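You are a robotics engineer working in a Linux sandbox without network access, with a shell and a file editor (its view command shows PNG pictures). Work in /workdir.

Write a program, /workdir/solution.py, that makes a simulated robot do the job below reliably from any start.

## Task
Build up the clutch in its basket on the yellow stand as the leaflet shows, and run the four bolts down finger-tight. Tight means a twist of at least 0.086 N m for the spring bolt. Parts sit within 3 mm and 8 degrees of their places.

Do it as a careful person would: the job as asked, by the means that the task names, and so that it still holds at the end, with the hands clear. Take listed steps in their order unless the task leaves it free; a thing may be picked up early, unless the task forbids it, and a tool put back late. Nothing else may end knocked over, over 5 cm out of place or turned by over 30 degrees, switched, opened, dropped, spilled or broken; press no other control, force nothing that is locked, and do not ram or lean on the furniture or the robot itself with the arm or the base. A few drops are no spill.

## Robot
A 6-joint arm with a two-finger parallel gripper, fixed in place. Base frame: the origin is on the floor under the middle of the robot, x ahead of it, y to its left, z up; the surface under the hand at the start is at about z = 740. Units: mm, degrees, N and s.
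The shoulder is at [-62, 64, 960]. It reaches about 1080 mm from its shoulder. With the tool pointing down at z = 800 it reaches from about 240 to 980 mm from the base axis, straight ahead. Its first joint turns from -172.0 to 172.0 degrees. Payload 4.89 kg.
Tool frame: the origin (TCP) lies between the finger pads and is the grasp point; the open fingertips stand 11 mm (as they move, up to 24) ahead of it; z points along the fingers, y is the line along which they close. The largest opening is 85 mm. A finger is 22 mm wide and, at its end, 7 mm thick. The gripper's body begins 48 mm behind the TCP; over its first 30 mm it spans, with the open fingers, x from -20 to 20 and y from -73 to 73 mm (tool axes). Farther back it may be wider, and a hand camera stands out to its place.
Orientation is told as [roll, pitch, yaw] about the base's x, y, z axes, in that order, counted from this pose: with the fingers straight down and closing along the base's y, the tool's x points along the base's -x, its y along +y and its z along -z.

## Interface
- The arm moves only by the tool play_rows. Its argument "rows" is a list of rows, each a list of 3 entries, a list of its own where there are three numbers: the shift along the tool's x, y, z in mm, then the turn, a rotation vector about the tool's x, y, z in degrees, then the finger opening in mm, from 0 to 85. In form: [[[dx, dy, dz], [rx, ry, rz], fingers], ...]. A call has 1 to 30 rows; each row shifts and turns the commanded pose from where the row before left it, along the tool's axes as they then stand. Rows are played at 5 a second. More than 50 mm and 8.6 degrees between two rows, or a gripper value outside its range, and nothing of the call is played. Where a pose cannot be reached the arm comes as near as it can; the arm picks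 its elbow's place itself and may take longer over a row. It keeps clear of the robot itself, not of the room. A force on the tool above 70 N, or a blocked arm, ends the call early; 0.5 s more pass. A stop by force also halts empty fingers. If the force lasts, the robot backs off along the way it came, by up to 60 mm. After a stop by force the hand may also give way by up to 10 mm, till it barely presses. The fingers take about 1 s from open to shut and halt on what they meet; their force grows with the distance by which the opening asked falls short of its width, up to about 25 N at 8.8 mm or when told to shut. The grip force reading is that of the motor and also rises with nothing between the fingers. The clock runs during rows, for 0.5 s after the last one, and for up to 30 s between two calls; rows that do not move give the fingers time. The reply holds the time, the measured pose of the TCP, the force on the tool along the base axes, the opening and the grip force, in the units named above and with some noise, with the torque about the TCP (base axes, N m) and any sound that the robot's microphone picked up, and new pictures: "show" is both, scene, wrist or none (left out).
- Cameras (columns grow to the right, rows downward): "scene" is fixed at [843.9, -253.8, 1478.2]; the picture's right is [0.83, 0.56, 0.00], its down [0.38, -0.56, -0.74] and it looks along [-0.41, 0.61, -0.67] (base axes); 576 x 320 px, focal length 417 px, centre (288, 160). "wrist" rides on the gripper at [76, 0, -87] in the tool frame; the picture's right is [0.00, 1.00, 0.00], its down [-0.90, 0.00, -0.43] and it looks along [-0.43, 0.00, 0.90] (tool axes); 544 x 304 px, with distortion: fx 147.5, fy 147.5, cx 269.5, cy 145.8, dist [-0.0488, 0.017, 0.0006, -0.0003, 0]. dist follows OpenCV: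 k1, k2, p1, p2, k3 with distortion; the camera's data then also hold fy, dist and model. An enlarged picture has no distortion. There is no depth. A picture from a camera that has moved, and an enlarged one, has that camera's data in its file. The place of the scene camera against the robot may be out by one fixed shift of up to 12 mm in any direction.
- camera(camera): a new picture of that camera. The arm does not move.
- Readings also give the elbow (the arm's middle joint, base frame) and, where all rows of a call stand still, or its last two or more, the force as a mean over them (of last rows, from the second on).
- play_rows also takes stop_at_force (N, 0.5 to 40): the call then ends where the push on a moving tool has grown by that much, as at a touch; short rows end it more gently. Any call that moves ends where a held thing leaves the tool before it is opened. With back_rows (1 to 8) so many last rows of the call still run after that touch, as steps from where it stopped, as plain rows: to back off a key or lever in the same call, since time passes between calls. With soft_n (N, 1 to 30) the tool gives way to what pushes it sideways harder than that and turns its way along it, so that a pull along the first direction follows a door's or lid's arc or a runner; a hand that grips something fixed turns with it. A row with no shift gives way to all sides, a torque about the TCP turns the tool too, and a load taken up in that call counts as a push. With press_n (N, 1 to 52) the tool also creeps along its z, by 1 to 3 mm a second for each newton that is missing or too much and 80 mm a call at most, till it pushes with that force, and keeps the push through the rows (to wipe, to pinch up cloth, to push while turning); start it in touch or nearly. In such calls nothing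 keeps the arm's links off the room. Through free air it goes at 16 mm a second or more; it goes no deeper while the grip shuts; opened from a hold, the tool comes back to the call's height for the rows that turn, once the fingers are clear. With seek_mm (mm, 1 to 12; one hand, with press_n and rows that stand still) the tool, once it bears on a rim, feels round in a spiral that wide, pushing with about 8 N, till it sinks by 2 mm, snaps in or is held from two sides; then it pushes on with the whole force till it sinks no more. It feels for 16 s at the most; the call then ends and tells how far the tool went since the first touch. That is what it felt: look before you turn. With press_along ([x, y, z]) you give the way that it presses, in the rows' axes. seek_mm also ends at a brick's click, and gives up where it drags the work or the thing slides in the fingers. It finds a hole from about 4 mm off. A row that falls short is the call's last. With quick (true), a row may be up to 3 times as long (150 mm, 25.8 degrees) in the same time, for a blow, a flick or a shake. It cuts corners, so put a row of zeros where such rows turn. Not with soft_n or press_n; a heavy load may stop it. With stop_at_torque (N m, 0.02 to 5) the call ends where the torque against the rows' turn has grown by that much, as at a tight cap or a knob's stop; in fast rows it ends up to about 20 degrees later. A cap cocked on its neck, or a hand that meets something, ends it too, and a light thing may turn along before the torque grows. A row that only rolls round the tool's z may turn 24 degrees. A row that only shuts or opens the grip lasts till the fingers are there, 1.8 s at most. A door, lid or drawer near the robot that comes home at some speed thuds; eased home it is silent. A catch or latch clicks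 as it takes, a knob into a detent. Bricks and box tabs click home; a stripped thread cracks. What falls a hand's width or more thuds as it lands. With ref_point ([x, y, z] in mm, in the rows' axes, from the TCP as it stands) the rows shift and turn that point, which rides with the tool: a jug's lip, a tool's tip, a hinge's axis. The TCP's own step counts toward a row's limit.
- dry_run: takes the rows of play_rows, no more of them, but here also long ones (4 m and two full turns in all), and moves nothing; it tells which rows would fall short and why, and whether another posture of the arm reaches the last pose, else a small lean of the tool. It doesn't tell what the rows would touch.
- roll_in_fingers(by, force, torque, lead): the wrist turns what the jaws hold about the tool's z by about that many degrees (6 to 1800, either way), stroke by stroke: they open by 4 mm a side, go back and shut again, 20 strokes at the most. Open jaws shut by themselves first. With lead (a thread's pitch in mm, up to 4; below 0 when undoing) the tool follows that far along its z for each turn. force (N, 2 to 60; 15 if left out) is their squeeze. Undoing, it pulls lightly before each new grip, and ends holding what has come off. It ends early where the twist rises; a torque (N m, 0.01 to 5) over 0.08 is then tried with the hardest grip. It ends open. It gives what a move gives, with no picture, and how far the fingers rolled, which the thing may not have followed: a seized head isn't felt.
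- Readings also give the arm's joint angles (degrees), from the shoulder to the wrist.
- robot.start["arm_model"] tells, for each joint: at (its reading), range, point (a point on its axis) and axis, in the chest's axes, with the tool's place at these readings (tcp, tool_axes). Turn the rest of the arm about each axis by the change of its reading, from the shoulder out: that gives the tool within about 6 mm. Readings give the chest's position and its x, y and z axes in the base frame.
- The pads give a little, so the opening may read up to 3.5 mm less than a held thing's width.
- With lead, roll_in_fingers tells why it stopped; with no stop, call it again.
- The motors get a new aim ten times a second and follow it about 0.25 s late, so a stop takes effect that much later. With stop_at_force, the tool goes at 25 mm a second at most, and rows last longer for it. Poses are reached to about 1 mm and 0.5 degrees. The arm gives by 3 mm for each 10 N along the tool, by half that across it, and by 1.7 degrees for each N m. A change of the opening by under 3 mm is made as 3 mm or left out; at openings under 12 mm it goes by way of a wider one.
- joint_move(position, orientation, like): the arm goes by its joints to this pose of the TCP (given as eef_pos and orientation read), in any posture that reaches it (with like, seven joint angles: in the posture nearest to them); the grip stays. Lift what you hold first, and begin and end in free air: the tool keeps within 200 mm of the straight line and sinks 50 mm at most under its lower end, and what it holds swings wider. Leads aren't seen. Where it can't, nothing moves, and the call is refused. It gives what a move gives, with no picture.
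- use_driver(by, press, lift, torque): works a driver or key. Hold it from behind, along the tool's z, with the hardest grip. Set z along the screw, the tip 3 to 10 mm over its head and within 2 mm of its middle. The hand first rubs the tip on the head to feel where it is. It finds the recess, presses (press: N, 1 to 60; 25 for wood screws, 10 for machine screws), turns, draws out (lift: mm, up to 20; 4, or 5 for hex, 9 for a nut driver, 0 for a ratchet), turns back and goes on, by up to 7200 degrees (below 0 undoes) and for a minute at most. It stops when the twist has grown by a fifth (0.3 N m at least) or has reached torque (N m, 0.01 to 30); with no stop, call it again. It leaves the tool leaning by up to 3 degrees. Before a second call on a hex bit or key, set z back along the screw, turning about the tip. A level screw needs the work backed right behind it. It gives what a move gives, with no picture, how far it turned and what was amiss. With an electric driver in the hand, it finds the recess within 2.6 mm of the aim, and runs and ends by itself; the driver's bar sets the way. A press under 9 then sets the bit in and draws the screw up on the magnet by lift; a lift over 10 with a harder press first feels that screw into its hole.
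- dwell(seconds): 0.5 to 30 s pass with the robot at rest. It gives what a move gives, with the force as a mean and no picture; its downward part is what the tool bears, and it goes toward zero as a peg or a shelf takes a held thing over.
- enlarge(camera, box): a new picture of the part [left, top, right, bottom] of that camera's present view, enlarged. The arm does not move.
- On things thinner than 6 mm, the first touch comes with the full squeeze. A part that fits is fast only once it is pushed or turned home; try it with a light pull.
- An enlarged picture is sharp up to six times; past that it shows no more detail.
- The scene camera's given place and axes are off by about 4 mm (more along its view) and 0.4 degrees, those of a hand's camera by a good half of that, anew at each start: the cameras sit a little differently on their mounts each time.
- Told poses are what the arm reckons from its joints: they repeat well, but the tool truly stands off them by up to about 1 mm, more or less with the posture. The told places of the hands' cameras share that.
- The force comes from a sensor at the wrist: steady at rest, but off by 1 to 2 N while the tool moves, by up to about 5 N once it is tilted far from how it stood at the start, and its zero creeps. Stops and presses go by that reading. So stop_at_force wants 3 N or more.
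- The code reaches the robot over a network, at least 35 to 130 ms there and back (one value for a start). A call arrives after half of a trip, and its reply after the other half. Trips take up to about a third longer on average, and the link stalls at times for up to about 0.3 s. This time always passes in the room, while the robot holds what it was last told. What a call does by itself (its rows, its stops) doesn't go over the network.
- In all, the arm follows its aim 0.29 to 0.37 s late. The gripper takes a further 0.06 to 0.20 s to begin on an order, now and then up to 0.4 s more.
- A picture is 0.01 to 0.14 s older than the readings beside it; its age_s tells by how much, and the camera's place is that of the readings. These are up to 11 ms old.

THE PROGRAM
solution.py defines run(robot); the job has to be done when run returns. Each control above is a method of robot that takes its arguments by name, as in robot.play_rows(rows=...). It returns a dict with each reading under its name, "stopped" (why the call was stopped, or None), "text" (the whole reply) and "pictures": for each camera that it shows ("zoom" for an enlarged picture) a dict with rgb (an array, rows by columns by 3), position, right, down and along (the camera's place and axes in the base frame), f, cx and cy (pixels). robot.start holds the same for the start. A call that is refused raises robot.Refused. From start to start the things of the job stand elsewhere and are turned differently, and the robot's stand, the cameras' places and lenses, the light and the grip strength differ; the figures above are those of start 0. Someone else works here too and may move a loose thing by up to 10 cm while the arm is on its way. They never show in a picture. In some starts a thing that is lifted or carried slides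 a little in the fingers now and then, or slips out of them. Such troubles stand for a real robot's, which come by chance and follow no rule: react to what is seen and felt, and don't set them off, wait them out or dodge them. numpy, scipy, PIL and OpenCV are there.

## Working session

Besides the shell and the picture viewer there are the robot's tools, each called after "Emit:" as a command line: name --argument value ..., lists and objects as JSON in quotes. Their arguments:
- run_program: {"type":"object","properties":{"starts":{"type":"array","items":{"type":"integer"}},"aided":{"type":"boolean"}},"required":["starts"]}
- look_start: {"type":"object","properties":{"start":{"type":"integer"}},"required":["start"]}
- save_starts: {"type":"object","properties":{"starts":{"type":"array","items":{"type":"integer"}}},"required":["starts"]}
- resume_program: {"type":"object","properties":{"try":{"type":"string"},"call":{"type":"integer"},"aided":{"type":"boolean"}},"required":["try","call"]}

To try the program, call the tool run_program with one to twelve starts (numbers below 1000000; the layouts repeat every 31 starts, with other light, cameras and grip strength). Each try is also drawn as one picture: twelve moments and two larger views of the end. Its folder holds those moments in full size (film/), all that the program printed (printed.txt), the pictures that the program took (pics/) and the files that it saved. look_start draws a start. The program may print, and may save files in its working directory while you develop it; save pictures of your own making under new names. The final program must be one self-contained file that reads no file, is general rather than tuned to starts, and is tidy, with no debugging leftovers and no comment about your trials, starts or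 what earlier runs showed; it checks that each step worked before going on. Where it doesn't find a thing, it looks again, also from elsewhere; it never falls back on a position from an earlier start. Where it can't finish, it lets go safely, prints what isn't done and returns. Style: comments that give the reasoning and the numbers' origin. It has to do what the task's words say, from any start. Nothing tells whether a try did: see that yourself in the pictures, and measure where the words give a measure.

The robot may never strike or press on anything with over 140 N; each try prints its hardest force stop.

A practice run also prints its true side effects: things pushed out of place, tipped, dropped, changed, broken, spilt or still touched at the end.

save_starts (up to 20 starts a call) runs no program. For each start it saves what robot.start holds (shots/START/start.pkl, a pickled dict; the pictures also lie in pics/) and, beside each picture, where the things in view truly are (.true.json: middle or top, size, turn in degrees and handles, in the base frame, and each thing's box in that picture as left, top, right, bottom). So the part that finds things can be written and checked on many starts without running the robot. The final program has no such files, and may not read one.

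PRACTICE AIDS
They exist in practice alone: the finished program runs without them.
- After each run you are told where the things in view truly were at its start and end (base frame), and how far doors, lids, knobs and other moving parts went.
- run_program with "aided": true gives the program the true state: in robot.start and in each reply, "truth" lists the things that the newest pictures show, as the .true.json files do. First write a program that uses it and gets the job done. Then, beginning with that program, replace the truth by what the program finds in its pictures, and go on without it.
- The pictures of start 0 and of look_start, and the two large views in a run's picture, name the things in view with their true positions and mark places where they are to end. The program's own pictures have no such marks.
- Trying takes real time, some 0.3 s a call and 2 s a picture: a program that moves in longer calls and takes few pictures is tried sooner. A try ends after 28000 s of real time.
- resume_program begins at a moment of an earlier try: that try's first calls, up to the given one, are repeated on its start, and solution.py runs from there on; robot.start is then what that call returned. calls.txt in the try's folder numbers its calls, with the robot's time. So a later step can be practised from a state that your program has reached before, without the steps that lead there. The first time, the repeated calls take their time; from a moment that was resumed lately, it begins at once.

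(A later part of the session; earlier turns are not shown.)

Emit:
run_program --starts '[217,219,225,227,231,234,238,241,242,245,246,247]'

```text
start 217: the program ran to its end; ended at 1934 s after 672 calls; force stops 0; side effects: none; picture: runs/052_start217/film.png
truly, at the start (base frame, mm): clutch basket middle [420.0, 370.0, 766.0], turned 0.0 degrees; thrust washer middle [173.0, 319.0, 758.0], turned -1.0 degrees; clutch hub middle [281.0, 186.0, 772.0], turned -67.0 degrees; friction plate middle [96.0, 246.0, 758.0], turned -1.0 degrees; steel plate middle [757.0, 265.0, 758.0], turned 0.0 degrees; friction plate middle [99.0, 396.0, 758.0], turned -1.0 degrees; steel plate middle [757.0, 415.0, 758.0], turned 0.0 degrees; friction plate middle [249.0, 392.0, 758.0], turned -1.0 degrees; pressure plate middle [629.0, 400.0, 760.0], turned -83.0 degrees; lifter pin middle [665.0, 222.0, 760.0], turned 164.0 degrees; clutch spring middle [639.0, 314.0, 761.0], turned 112.0 degrees; clutch spring middle [470.0, 260.0, 752.0], turned 59.0 degrees; clutch spring middle [464.0, 491.0, 752.0], turned 99.0 degrees; clutch spring middle [680.0, 165.0, 748.0], turned -172.0 degrees; spring bolt middle [655.0, 265.0, 764.0], turned 0.0 degrees; spring bolt middle [607.0, 313.0, 764.0], turned 0.0 degrees
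truly, at the end (base frame, mm): clutch basket middle [420.0, 370.0, 766.0], turned 0.0 degrees; friction plate middle [420.0, 370.0, 778.0], turned 0.0 degrees; friction plate middle [420.0, 370.0, 783.0], turned -89.0 degrees; pressure plate middle [420.0, 370.0, 796.0], turned -90.0 degrees; lifter pin middle [420.0, 370.0, 806.0], turned 145.0 degrees; clutch spring middle [402.0, 351.0, 804.0], turned 88.0 degrees; clutch spring middle [438.0, 388.0, 805.0], turned 89.0 degrees; clutch spring middle [438.0, 352.0, 804.0], turned 1.0 degrees; clutch spring middle [402.0, 388.0, 804.0], turned 12.0 degrees; spring bolt middle [438.0, 388.0, 816.0], turned 34.0 degrees; spring bolt middle [401.0, 351.0, 815.0], turned 6.0 degrees; spring bolt middle [438.0, 351.0, 815.0], turned 113.0 degrees; spring bolt middle [402.0, 388.0, 815.0], turned 25.0 degrees; leaflet middle [436.0, 652.0, 873.0], turned -12.0 degrees; parts board middle [682.0, 340.0, 752.0], turned 0.0 degrees; parts board middle [173.0, 319.0, 750.0], turned -1.0 degrees
Trying again: the part slipped out of the fingers.
Trying again: the part slipped out of the fingers.
Trying again: the part slipped out of the fingers.

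start 219: the program ran to its end; ended at 1852 s after 579 calls; force stops 0; side effects: none; picture: runs/052_start219/film.png
truly, at the start (base frame, mm): clutch basket middle [416.0, 506.0, 766.0], turned -88.0 degrees; thrust washer middle [158.0, 440.0, 758.0], turned 0.0 degrees; clutch hub middle [293.0, 318.0, 772.0], turned 4.0 degrees; friction plate middle [83.0, 365.0, 758.0], turned 0.0 degrees; steel plate middle [757.0, 365.0, 758.0], turned 0.0 degrees; friction plate middle [83.0, 515.0, 758.0], turned 0.0 degrees; steel plate middle [757.0, 515.0, 758.0], turned 0.0 degrees; friction plate middle [233.0, 515.0, 758.0], turned 0.0 degrees; pressure plate middle [607.0, 515.0, 760.0], turned 0.0 degrees; lifter pin middle [662.0, 294.0, 760.0], turned 80.0 degrees; clutch spring middle [659.0, 332.0, 761.0], turned 135.0 degrees; clutch spring middle [533.0, 280.0, 752.0], turned -112.0 degrees; clutch spring middle [388.0, 360.0, 752.0], turned -59.0 degrees; clutch spring middle [623.0, 281.0, 752.0], turned -11.0 degrees; spring bolt middle [655.0, 365.0, 764.0], turned 0.0 degrees; spring bolt middle [607.0, 413.0, 764.0], turned 0.0 degrees
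truly, at the end (base frame, mm): clutch basket middle [416.0, 506.0, 766.0], turned -88.0 degrees; friction plate middle [415.0, 506.0, 783.0], turned -87.0 degrees; friction plate middle [416.0, 506.0, 778.0], turned -87.0 degrees; pressure plate middle [415.0, 505.0, 796.0], turned 3.0 degrees; lifter pin middle [415.0, 505.0, 806.0], turned 64.0 degrees; clutch spring middle [396.0, 522.0, 805.0], turned 33.0 degrees; clutch spring middle [434.0, 488.0, 805.0], turned 161.0 degrees; clutch spring middle [433.0, 525.0, 805.0], turned -42.0 degrees; clutch spring middle [398.0, 486.0, 805.0], turned 67.0 degrees; spring bolt middle [398.0, 486.0, 816.0], turned 46.0 degrees; spring bolt middle [433.0, 525.0, 816.0], turned 11.0 degrees; spring bolt middle [396.0, 523.0, 816.0], turned 61.0 degrees; spring bolt middle [435.0, 488.0, 816.0], turned -109.0 degrees; leaflet middle [425.0, 735.0, 873.0], turned 5.0 degrees; parts board middle [158.0, 440.0, 750.0], turned 0.0 degrees; parts board middle [682.0, 440.0, 752.0], turned 0.0 degrees
Trying again: the part slipped out of the fingers.
Trying again: the part slipped out of the fingers.

start 225: the program ran to its end; ended at 1850 s after 622 calls; force stops 0; side effects: none; picture: runs/052_start225/film.png
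truly, at the start (base frame, mm): clutch basket middle [46.0, 633.0, 766.0], turned 46.0 degrees; thrust washer middle [-123.0, 417.0, 758.0], turned 37.0 degrees; clutch hub middle [21.0, 409.0, 772.0], turned -43.0 degrees; friction plate middle [-138.0, 312.0, 758.0], turned 37.0 degrees; steel plate middle [356.0, 789.0, 758.0], turned 35.0 degrees; friction plate middle [-228.0, 432.0, 758.0], turned 37.0 degrees; steel plate middle [269.0, 911.0, 758.0], turned 35.0 degrees; friction plate middle [-108.0, 522.0, 758.0], turned 37.0 degrees; pressure plate middle [171.0, 832.0, 760.0], turned 38.0 degrees; lifter pin middle [254.0, 693.0, 756.0], turned -56.0 degrees; clutch spring middle [429.0, 850.0, 748.0], turned -56.0 degrees; clutch spring middle [150.0, 564.0, 752.0], turned 80.0 degrees; clutch spring middle [133.0, 522.0, 752.0], turned 107.0 degrees; clutch spring middle [328.0, 696.0, 761.0], turned 68.0 degrees; spring bolt middle [259.0, 752.0, 759.0], turned 180.0 degrees; spring bolt middle [321.0, 636.0, 750.0], turned 170.0 degrees
truly, at the end (base frame, mm): clutch basket middle [46.0, 633.0, 766.0], turned 46.0 degrees; friction plate middle [45.0, 634.0, 778.0], turned -43.0 degrees; friction plate middle [45.0, 633.0, 783.0], turned -43.0 degrees; pressure plate middle [46.0, 634.0, 796.0], turned 47.0 degrees; lifter pin middle [46.0, 634.0, 806.0], turned -78.0 degrees; clutch spring middle [45.0, 660.0, 805.0], turned 16.0 degrees; clutch spring middle [20.0, 633.0, 805.0], turned 23.0 degrees; clutch spring middle [71.0, 635.0, 805.0], turned 48.0 degrees; clutch spring middle [46.0, 608.0, 805.0], turned 67.0 degrees; spring bolt middle [45.0, 659.0, 816.0], turned -69.0 degrees; spring bolt middle [20.0, 633.0, 816.0], turned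 -14.0 degrees; spring bolt middle [72.0, 634.0, 816.0], turned -10.0 degrees; spring bolt middle [46.0, 607.0, 816.0], turned -84.0 degrees; leaflet middle [-162.0, 819.0, 873.0], turned 48.0 degrees; parts board middle [251.0, 807.0, 752.0], turned 35.0 degrees; parts board middle [-123.0, 417.0, 750.0], turned 37.0 degrees

start 227: the program ran to its end; ended at 1899 s after 621 calls; force stops 0; side effects: none; picture: runs/052_start227/film.png
truly, at the start (base frame, mm): clutch basket middle [356.0, 535.0, 766.0], turned -5.0 degrees; thrust washer middle [78.0, 480.0, 758.0], turned 0.0 degrees; clutch hub middle [242.0, 345.0, 771.0], turned -157.0 degrees; friction plate middle [3.0, 404.0, 758.0], turned 0.0 degrees; steel plate middle [707.0, 415.0, 758.0], turned 0.0 degrees; friction plate middle [3.0, 554.0, 758.0], turned 0.0 degrees; steel plate middle [707.0, 565.0, 758.0], turned 0.0 degrees; friction plate middle [153.0, 555.0, 758.0], turned 0.0 degrees; pressure plate middle [557.0, 565.0, 760.0], turned 0.0 degrees; lifter pin middle [774.0, 491.0, 760.0], turned 161.0 degrees; clutch spring middle [570.0, 317.0, 748.0], turned 80.0 degrees; clutch spring middle [467.0, 468.0, 752.0], turned 83.0 degrees; clutch spring middle [473.0, 335.0, 752.0], turned -114.0 degrees; clutch spring middle [802.0, 435.0, 748.0], turned -91.0 degrees; spring bolt middle [605.0, 415.0, 764.0], turned 0.0 degrees; spring bolt middle [609.0, 480.0, 759.0], turned -170.0 degrees
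truly, at the end (base frame, mm): clutch basket middle [356.0, 535.0, 766.0], turned -5.0 degrees; friction plate middle [356.0, 536.0, 783.0], turned -4.0 degrees; pressure plate middle [356.0, 536.0, 796.0], turned 85.0 degrees; lifter pin middle [355.0, 536.0, 806.0], turned -152.0 degrees; clutch spring middle [339.0, 555.0, 805.0], turned -50.0 degrees; clutch spring middle [336.0, 519.0, 805.0], turned 82.0 degrees; clutch spring middle [372.0, 516.0, 805.0], turned -12.0 degrees; clutch spring middle [375.0, 553.0, 805.0], turned -6.0 degrees; spring bolt middle [376.0, 553.0, 816.0], turned 8.0 degrees; spring bolt middle [336.0, 519.0, 816.0], turned -137.0 degrees; spring bolt middle [373.0, 516.0, 816.0], turned 109.0 degrees; spring bolt middle [339.0, 556.0, 816.0], turned -62.0 degrees; leaflet middle [324.0, 799.0, 873.0], turned -2.0 degrees; parts board middle [78.0, 480.0, 750.0], turned 0.0 degrees; parts board middle [632.0, 490.0, 752.0], turned 0.0 degrees

start 231: the program ran to its end; ended at 1846 s after 636 calls; force stops 0; side effects: none; picture: runs/052_start231/film.png
truly, at the start (base frame, mm): clutch basket middle [420.0, 370.0, 766.0], turned 0.0 degrees; thrust washer middle [150.0, 338.0, 758.0], turned -3.0 degrees; clutch hub middle [305.0, 214.0, 771.0], turned -94.0 degrees; friction plate middle [72.0, 267.0, 758.0], turned -3.0 degrees; steel plate middle [757.0, 265.0, 758.0], turned 0.0 degrees; friction plate middle [79.0, 416.0, 758.0], turned -3.0 degrees; steel plate middle [757.0, 415.0, 758.0], turned 0.0 degrees; friction plate middle [229.0, 409.0, 758.0], turned -3.0 degrees; pressure plate middle [607.0, 415.0, 760.0], turned 0.0 degrees; lifter pin middle [607.0, 265.0, 762.0], turned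 0.0 degrees; clutch spring middle [778.0, 512.0, 748.0], turned -7.0 degrees; clutch spring middle [439.0, 200.0, 752.0], turned 110.0 degrees; clutch spring middle [458.0, 522.0, 752.0], turned 133.0 degrees; clutch spring middle [655.0, 217.0, 761.0], turned 0.0 degrees; spring bolt middle [616.0, 334.0, 759.0], turned 140.0 degrees; spring bolt middle [657.0, 162.0, 750.0], turned -97.0 degrees
truly, at the end (base frame, mm): clutch basket middle [420.0, 370.0, 766.0], turned 0.0 degrees; friction plate middle [420.0, 370.0, 783.0], turned 0.0 degrees; friction plate middle [420.0, 370.0, 778.0], turned -89.0 degrees; pressure plate middle [420.0, 370.0, 796.0], turned 1.0 degrees; lifter pin middle [420.0, 369.0, 806.0], turned -8.0 degrees; clutch spring middle [401.0, 351.0, 805.0], turned 1.0 degrees; clutch spring middle [438.0, 389.0, 805.0], turned 135.0 degrees; clutch spring middle [401.0, 388.0, 805.0], turned 51.0 degrees; clutch spring middle [438.0, 353.0, 805.0], turned -59.0 degrees; spring bolt middle [438.0, 389.0, 816.0], turned -107.0 degrees; spring bolt middle [401.0, 389.0, 816.0], turned -113.0 degrees; spring bolt middle [401.0, 352.0, 816.0], turned 57.0 degrees; spring bolt middle [438.0, 352.0, 816.0], turned -116.0 degrees; leaflet middle [441.0, 660.0, 873.0], turned 1.0 degrees; parts board middle [682.0, 340.0, 752.0], turned 0.0 degrees; parts board middle [150.0, 338.0, 750.0], turned -3.0 degrees
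Trying again: the part slipped out of the fingers.

start 234: the program ran to its end; ended at 1821 s after 612 calls; force stops 0; side effects: none; picture: runs/052_start234/film.png
truly, at the start (base frame, mm): clutch basket middle [-16.0, 674.0, 766.0], turned 34.0 degrees; thrust washer middle [-129.0, 423.0, 758.0], turned 45.0 degrees; clutch hub middle [63.0, 455.0, 771.0], turned 51.0 degrees; friction plate middle [-129.0, 317.0, 758.0], turned 45.0 degrees; steel plate middle [348.0, 793.0, 758.0], turned 45.0 degrees; friction plate middle [-235.0, 423.0, 758.0], turned 45.0 degrees; steel plate middle [242.0, 899.0, 758.0], turned 45.0 degrees; friction plate middle [-129.0, 529.0, 758.0], turned 45.0 degrees; pressure plate middle [136.0, 793.0, 760.0], turned 45.0 degrees; lifter pin middle [273.0, 702.0, 760.0], turned 133.0 degrees; clutch spring middle [394.0, 701.0, 748.0], turned -127.0 degrees; clutch spring middle [96.0, 565.0, 752.0], turned -165.0 degrees; clutch spring middle [186.0, 589.0, 752.0], turned -152.0 degrees; clutch spring middle [220.0, 762.0, 761.0], turned 153.0 degrees; spring bolt middle [291.0, 736.0, 759.0], turned -99.0 degrees; spring bolt middle [208.0, 721.0, 764.0], turned 45.0 degrees
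truly, at the end (base frame, mm): clutch basket middle [-16.0, 674.0, 766.0], turned 34.0 degrees; friction plate middle [-16.0, 674.0, 783.0], turned 34.0 degrees; pressure plate middle [-16.0, 675.0, 796.0], turned 124.0 degrees; lifter pin middle [-16.0, 675.0, 806.0], turned 179.0 degrees; clutch spring middle [-41.0, 679.0, 805.0], turned 95.0 degrees; clutch spring middle [-11.0, 699.0, 805.0], turned -158.0 degrees; clutch spring middle [-20.0, 649.0, 805.0], turned -144.0 degrees; clutch spring middle [10.0, 669.0, 805.0], turned -131.0 degrees; spring bolt middle [-21.0, 649.0, 816.0], turned -149.0 degrees; spring bolt middle [-11.0, 700.0, 816.0], turned 59.0 degrees; spring bolt middle [9.0, 669.0, 816.0], turned 176.0 degrees; spring bolt middle [-42.0, 679.0, 816.0], turned -79.0 degrees; leaflet middle [-195.0, 782.0, 873.0], turned 44.0 degrees; parts board middle [242.0, 793.0, 752.0], turned 45.0 degrees; parts board middle [-129.0, 423.0, 750.0], turned 45.0 degrees

start 238: the program ran to its end; ended at 1756 s after 560 calls; force stops 0; side effects: none; picture: runs/052_start238/film.png
truly, at the start (base frame, mm): clutch basket middle [6.0, 644.0, 766.0], turned 49.0 degrees; thrust washer middle [-130.0, 415.0, 758.0], turned 44.0 degrees; clutch hub middle [39.0, 402.0, 772.0], turned -40.0 degrees; friction plate middle [-132.0, 309.0, 758.0], turned 44.0 degrees; steel plate middle [353.0, 799.0, 758.0], turned 46.0 degrees; friction plate middle [-236.0, 417.0, 758.0], turned 44.0 degrees; steel plate middle [246.0, 904.0, 758.0], turned 46.0 degrees; friction plate middle [-129.0, 521.0, 758.0], turned 44.0 degrees; pressure plate middle [141.0, 796.0, 760.0], turned 46.0 degrees; lifter pin middle [249.0, 691.0,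 762.0], turned 46.0 degrees; clutch spring middle [287.0, 838.0, 761.0], turned -59.0 degrees; clutch spring middle [131.0, 576.0, 752.0], turned 118.0 degrees; clutch spring middle [136.0, 490.0, 752.0], turned 95.0 degrees; clutch spring middle [327.0, 720.0, 761.0], turned -67.0 degrees; spring bolt middle [407.0, 699.0, 750.0], turned -142.0 degrees; spring bolt middle [340.0, 673.0, 751.0], turned -89.0 degrees
truly, at the end (base frame, mm): clutch basket middle [6.0, 644.0, 766.0], turned 49.0 degrees; friction plate middle [6.0, 645.0, 783.0], turned -41.0 degrees; friction plate middle [6.0, 645.0, 778.0], turned -41.0 degrees; pressure plate middle [6.0, 645.0, 796.0], turned 48.0 degrees; lifter pin middle [5.0, 645.0, 806.0], turned 36.0 degrees; clutch spring middle [-19.0, 642.0, 805.0], turned -120.0 degrees; clutch spring middle [32.0, 647.0, 805.0], turned 54.0 degrees; clutch spring middle [8.0, 619.0, 805.0], turned 142.0 degrees; clutch spring middle [4.0, 671.0, 805.0], turned -32.0 degrees; spring bolt middle [32.0, 646.0, 816.0], turned -5.0 degrees; spring bolt middle [8.0, 619.0, 816.0], turned -83.0 degrees; spring bolt middle [-20.0, 643.0, 816.0], turned -9.0 degrees; spring bolt middle [4.0, 670.0, 816.0], turned 65.0 degrees; leaflet middle [-160.0, 832.0, 873.0], turned 48.0 degrees; parts board middle [-130.0, 415.0, 750.0], turned 44.0 degrees; parts board middle [247.0, 797.0, 752.0], turned 46.0 degrees

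start 241: the program ran to its end; ended at 1774 s after 572 calls; force stops 0; side effects: none; picture: runs/052_start241/film.png
truly, at the start (base frame, mm): clutch basket middle [635.0, 59.0, 766.0], turned -44.0 degrees; thrust washer middle [422.0, 204.0, 758.0], turned -45.0 degrees; clutch hub middle [387.0, 72.0, 772.0], turned -48.0 degrees; friction plate middle [316.0, 204.0, 758.0], turned -45.0 degrees; steel plate middle [793.0, -277.0, 758.0], turned -45.0 degrees; friction plate middle [422.0, 310.0, 758.0], turned -45.0 degrees; steel plate middle [899.0, -171.0, 758.0], turned -45.0 degrees; friction plate middle [528.0, 204.0, 758.0], turned -45.0 degrees; pressure plate middle [793.0, -65.0, 760.0], turned -45.0 degrees; lifter pin middle [687.0, -171.0, 762.0], turned -45.0 degrees; clutch spring middle [803.0, -161.0, 761.0], turned -148.0 degrees; clutch spring middle [518.0, -95.0, 752.0], turned 108.0 degrees; clutch spring middle [668.0, -122.0, 761.0], turned -10.0 degrees; clutch spring middle [929.0, -354.0, 752.0], turned 16.0 degrees; spring bolt middle [751.0, -206.0, 759.0], turned -8.0 degrees; spring bolt middle [721.0, -137.0, 764.0], turned -45.0 degrees
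truly, at the end (base frame, mm): clutch basket middle [635.0, 59.0, 766.0], turned -44.0 degrees; friction plate middle [634.0, 59.0, 783.0], turned -133.0 degrees; pressure plate middle [634.0, 59.0, 796.0], turned -44.0 degrees; lifter pin middle [633.0, 60.0, 806.0], turned -52.0 degrees; clutch spring middle [608.0, 58.0, 805.0], turned -134.0 degrees; clutch spring middle [660.0, 60.0, 805.0], turned 136.0 degrees; clutch spring middle [635.0, 34.0, 805.0], turned -132.0 degrees; clutch spring middle [633.0, 85.0, 805.0], turned -29.0 degrees; spring bolt middle [660.0, 60.0, 816.0], turned -152.0 degrees; spring bolt middle [634.0, 85.0, 816.0], turned -159.0 degrees; spring bolt middle [635.0, 33.0, 816.0], turned -49.0 degrees; spring bolt middle [608.0, 59.0, 816.0], turned 132.0 degrees; leaflet middle [799.0, 225.0, 873.0], turned -41.0 degrees; parts board middle [422.0, 204.0, 750.0], turned -45.0 degrees; parts board middle [793.0, -171.0, 752.0], turned -45.0 degrees

start 242: the program ran to its end; ended at 1793 s after 568 calls; force stops 0; side effects: none; picture: runs/052_start242/film.png
truly, at the start (base frame, mm): clutch basket middle [729.0, 189.0, 766.0], turned -46.0 degrees; thrust washer middle [467.0, 357.0, 758.0], turned -44.0 degrees; clutch hub middle [487.0, 154.0, 772.0], turned -51.0 degrees; friction plate middle [361.0, 355.0, 758.0], turned -44.0 degrees; steel plate middle [861.0, -148.0, 758.0], turned -49.0 degrees; friction plate middle [466.0, 463.0, 758.0], turned -44.0 degrees; steel plate middle [973.0, -49.0, 758.0], turned -49.0 degrees; friction plate middle [574.0, 358.0, 758.0], turned -44.0 degrees; pressure plate middle [874.0, 64.0, 760.0], turned -49.0 degrees; lifter pin middle [762.0, -35.0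, 762.0], turned -49.0 degrees; clutch spring middle [829.0, -40.0, 761.0], turned -49.0 degrees; clutch spring middle [590.0, 84.0, 752.0], turned -115.0 degrees; clutch spring middle [691.0, 60.0, 752.0], turned 69.0 degrees; clutch spring middle [757.0, -103.0, 761.0], turned -49.0 degrees; spring bolt middle [793.0, -71.0, 764.0], turned -49.0 degrees; spring bolt middle [815.0, -12.0, 759.0], turned -87.0 degrees
truly, at the end (base frame, mm): clutch basket middle [729.0, 189.0, 766.0], turned -46.0 degrees; friction plate middle [729.0, 189.0, 783.0], turned -45.0 degrees; friction plate middle [729.0, 189.0, 778.0], turned -45.0 degrees; pressure plate middle [728.0, 189.0, 796.0], turned 45.0 degrees; lifter pin middle [728.0, 188.0, 806.0], turned 12.0 degrees; clutch spring middle [728.0, 163.0, 805.0], turned 90.0 degrees; clutch spring middle [729.0, 214.0, 805.0], turned -48.0 degrees; clutch spring middle [754.0, 188.0, 805.0], turned 68.0 degrees; clutch spring middle [703.0, 188.0, 805.0], turned -35.0 degrees; spring bolt middle [755.0, 188.0, 816.0], turned -29.0 degrees; spring bolt middle [703.0, 189.0, 816.0], turned 124.0 degrees; spring bolt middle [728.0, 163.0, 816.0], turned 66.0 degrees; spring bolt middle [729.0, 215.0, 816.0], turned 12.0 degrees; leaflet middle [872.0, 407.0, 873.0], turned -37.0 degrees; parts board middle [868.0, -42.0, 752.0], turned -49.0 degrees; parts board middle [467.0, 357.0, 750.0], turned -44.0 degrees

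start 245: the program ran to its end; ended at 1729 s after 564 calls; force stops 0; side effects: none; picture: runs/052_start245/film.png
truly, at the start (base frame, mm): clutch basket middle [422.0, 400.0, 766.0], turned 10.0 degrees; thrust washer middle [156.0, 315.0, 758.0], turned -1.0 degrees; clutch hub middle [229.0, 239.0, 772.0], turned -1.0 degrees; friction plate middle [79.0, 242.0, 758.0], turned -1.0 degrees; steel plate middle [757.0, 265.0, 758.0], turned 0.0 degrees; friction plate middle [82.0, 392.0, 758.0], turned -1.0 degrees; steel plate middle [757.0, 415.0, 758.0], turned 0.0 degrees; friction plate middle [232.0, 389.0, 758.0], turned -1.0 degrees; pressure plate middle [607.0, 415.0, 760.0], turned 0.0 degrees; lifter pin middle [672.0, 312.0, 760.0], turned -165.0 degrees; clutch spring middle [626.0, 244.0, 761.0], turned 108.0 degrees; clutch spring middle [458.0, 277.0, 752.0], turned 85.0 degrees; clutch spring middle [402.0, 230.0, 752.0], turned 131.0 degrees; clutch spring middle [655.0, 217.0, 761.0], turned 0.0 degrees; spring bolt middle [638.0, 268.0, 757.0], turned 31.0 degrees; spring bolt middle [607.0, 313.0, 764.0], turned 0.0 degrees
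truly, at the end (base frame, mm): clutch basket middle [422.0, 400.0, 766.0], turned 10.0 degrees; friction plate middle [422.0, 400.0, 783.0], turned 10.0 degrees; pressure plate middle [422.0, 400.0, 796.0], turned 11.0 degrees; lifter pin middle [423.0, 400.0, 806.0], turned -169.0 degrees; clutch spring middle [444.0, 385.0, 805.0], turned 28.0 degrees; clutch spring middle [436.0, 422.0, 805.0], turned 128.0 degrees; clutch spring middle [401.0, 414.0, 805.0], turned 103.0 degrees; clutch spring middle [408.0, 378.0, 805.0], turned 43.0 degrees; spring bolt middle [436.0, 421.0, 816.0], turned 153.0 degrees; spring bolt middle [443.0, 385.0, 816.0], turned -91.0 degrees; spring bolt middle [400.0, 414.0, 816.0], turned -43.0 degrees; spring bolt middle [407.0, 378.0, 816.0], turned -175.0 degrees; leaflet middle [430.0, 649.0, 873.0], turned -6.0 degrees; parts board middle [682.0, 340.0, 752.0], turned 0.0 degrees; parts board middle [156.0, 315.0, 750.0], turned -1.0 degrees

start 246: the program ran to its end; ended at 1964 s after 663 calls; force stops 0; side effects: none; picture: runs/052_start246/film.png
truly, at the start (base frame, mm): clutch basket middle [3.0, 737.0, 766.0], turned -50.0 degrees; thrust washer middle [-129.0, 489.0, 758.0], turned 46.0 degrees; clutch hub middle [12.0, 467.0, 772.0], turned -83.0 degrees; friction plate middle [-128.0, 383.0, 758.0], turned 46.0 degrees; steel plate middle [348.0, 864.0, 758.0], turned 45.0 degrees; friction plate middle [-235.0, 488.0, 758.0], turned 46.0 degrees; steel plate middle [242.0, 970.0, 758.0], turned 45.0 degrees; friction plate middle [-130.0, 595.0, 758.0], turned 46.0 degrees; pressure plate middle [136.0, 864.0, 760.0], turned 45.0 degrees; lifter pin middle [266.0, 837.0, 760.0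], turned -155.0 degrees; clutch spring middle [219.0, 817.0, 757.0], turned 86.0 degrees; clutch spring middle [227.0, 747.0, 761.0], turned -42.0 degrees; clutch spring middle [131.0, 552.0, 752.0], turned 128.0 degrees; clutch spring middle [426.0, 907.0, 752.0], turned -89.0 degrees; spring bolt middle [363.0, 959.0, 751.0], turned -16.0 degrees; spring bolt middle [296.0, 743.0, 759.0], turned -2.0 degrees
truly, at the end (base frame, mm): clutch basket middle [3.0, 737.0, 766.0], turned -50.0 degrees; friction plate middle [3.0, 736.0, 783.0], turned 41.0 degrees; friction plate middle [3.0, 736.0, 778.0], turned 41.0 degrees; pressure plate middle [3.0, 736.0, 796.0], turned 41.0 degrees; lifter pin middle [3.0, 736.0, 806.0], turned -170.0 degrees; clutch spring middle [5.0, 762.0, 805.0], turned -49.0 degrees; clutch spring middle [-22.0, 739.0, 805.0], turned 41.0 degrees; clutch spring middle [1.0, 710.0, 805.0], turned 137.0 degrees; clutch spring middle [29.0, 735.0, 805.0], turned -138.0 degrees; spring bolt middle [1.0, 711.0, 816.0], turned -26.0 degrees; spring bolt middle [5.0, 762.0, 816.0], turned -126.0 degrees; spring bolt middle [29.0, 735.0, 816.0], turned -79.0 degrees; spring bolt middle [-23.0, 738.0, 816.0], turned -67.0 degrees; leaflet middle [-198.0, 846.0, 873.0], turned 49.0 degrees; parts board middle [242.0, 864.0, 752.0], turned 45.0 degrees; parts board middle [-129.0, 489.0, 750.0], turned 46.0 degrees
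Trying again: the spring has moved.

start 247: the program ran to its end; ended at 1906 s after 611 calls; force stops 0; side effects: none; picture: runs/052_start247/film.png
truly, at the start (base frame, mm): clutch basket middle [498.0, -597.0, 766.0], turned -124.0 degrees; thrust washer middle [626.0, -349.0, 758.0], turned -133.0 degrees; clutch hub middle [502.0, -324.0, 772.0], turned 43.0 degrees; friction plate middle [622.0, -243.0, 758.0], turned -133.0 degrees; steel plate middle [140.0, -717.0, 758.0], turned -139.0 degrees; friction plate middle [732.0, -346.0, 758.0], turned -133.0 degrees; steel plate middle [238.0, -830.0, 758.0], turned -139.0 degrees; friction plate middle [630.0, -455.0, 758.0], turned -133.0 degrees; pressure plate middle [351.0, -733.0, 760.0], turned -139.0 degrees; clutch spring middle [252.0, -710.0, 761.0], turned -124.0 degrees; clutch spring middle [365.0, -513.0, 752.0], turned -99.0 degrees; clutch spring middle [306.0, -625.0, 761.0], turned -175.0 degrees; clutch spring middle [131.0, -601.0, 748.0], turned -148.0 degrees; spring bolt middle [200.0, -601.0, 757.0], turned 34.0 degrees; spring bolt middle [285.0, -655.0, 764.0], turned -139.0 degrees; spring bolt middle [342.0, -497.0, 750.0], turned -30.0 degrees
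truly, at the end (base frame, mm): clutch basket middle [498.0, -598.0, 766.0], turned -124.0 degrees; friction plate middle [499.0, -597.0, 778.0], turned -124.0 degrees; friction plate middle [498.0, -598.0, 783.0], turned -124.0 degrees; pressure plate middle [499.0, -598.0, 796.0], turned -123.0 degrees; lifter pin middle [499.0, -598.0, 806.0], turned -86.0 degrees; clutch spring middle [493.0, -573.0, 805.0], turned -114.0 degrees; clutch spring middle [504.0, -624.0, 805.0], turned -129.0 degrees; clutch spring middle [474.0, -603.0, 805.0], turned -112.0 degrees; clutch spring middle [524.0, -594.0, 805.0], turned -139.0 degrees; spring bolt middle [494.0, -572.0, 816.0], turned 39.0 degrees; spring bolt middle [503.0, -624.0, 816.0], turned -111.0 degrees; spring bolt middle [524.0, -593.0, 816.0], turned -72.0 degrees; spring bolt middle [473.0, -603.0, 816.0], turned 113.0 degrees; leaflet middle [702.0, -717.0, 873.0], turned -129.0 degrees; parts board middle [626.0, -349.0, 750.0], turned -133.0 degrees; parts board middle [246.0, -725.0, 752.0], turned -139.0 degrees
Trying again: the spring has moved.
```

```bash
cd /workdir && cmp solution.py dev/final_v4.py && echo same && python3 -m py_compile solution.py && wc -l solution.py && ls runs | tail -15 && grep -nE "open\(|truth|pickle|imwrite|\.save\(" solution.py
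```

```text
same
2088 solution.py
049_start194
050_start194
051_start196
052_start217
052_start219
052_start225
052_start227
052_start231
052_start234
052_start238
052_start241
052_start242
052_start245
052_start246
052_start247
```

View /workdir/runs/052_start217/film.png

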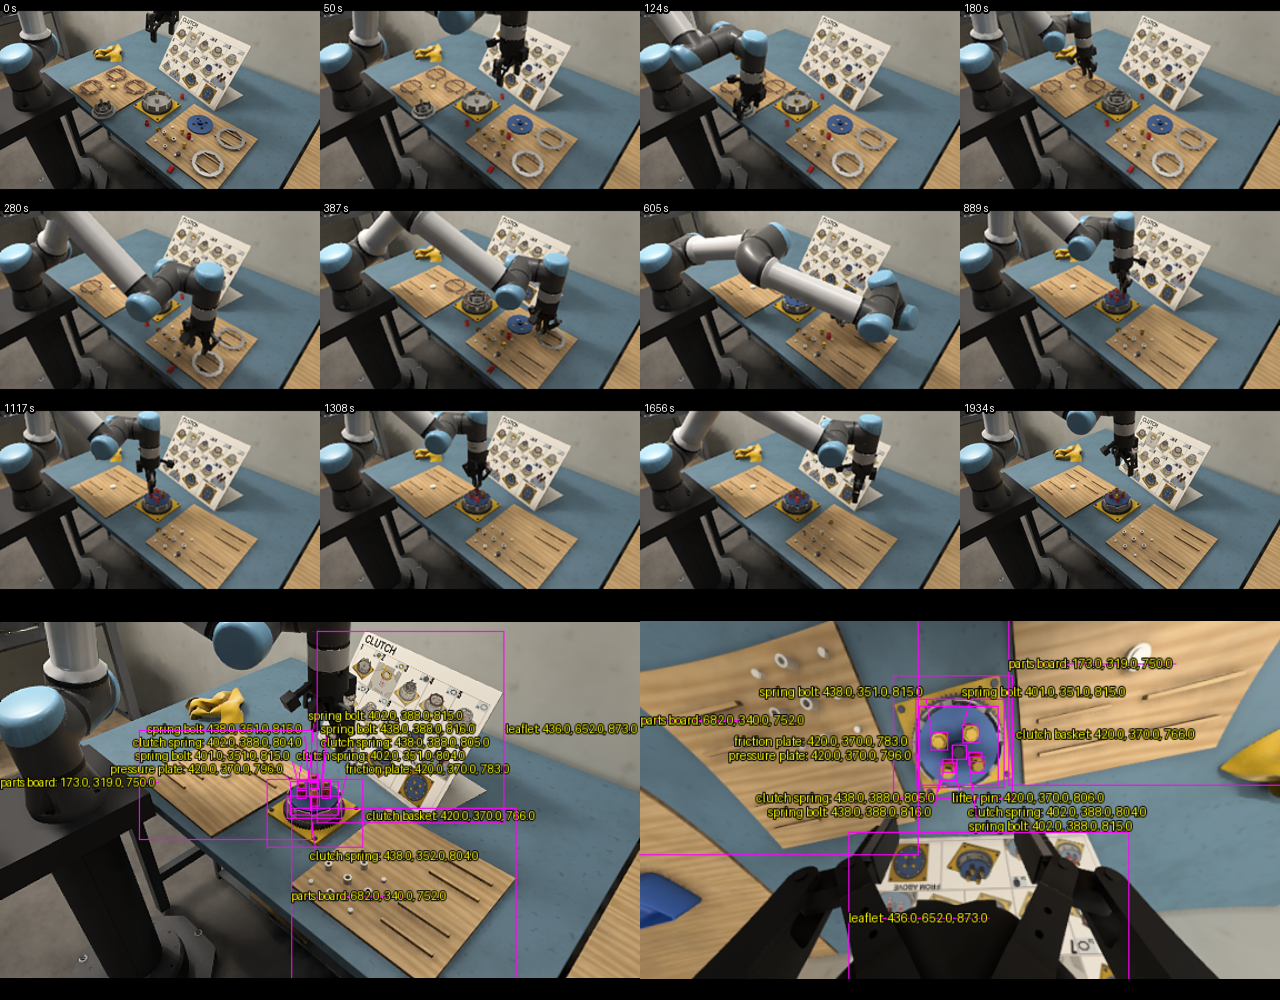

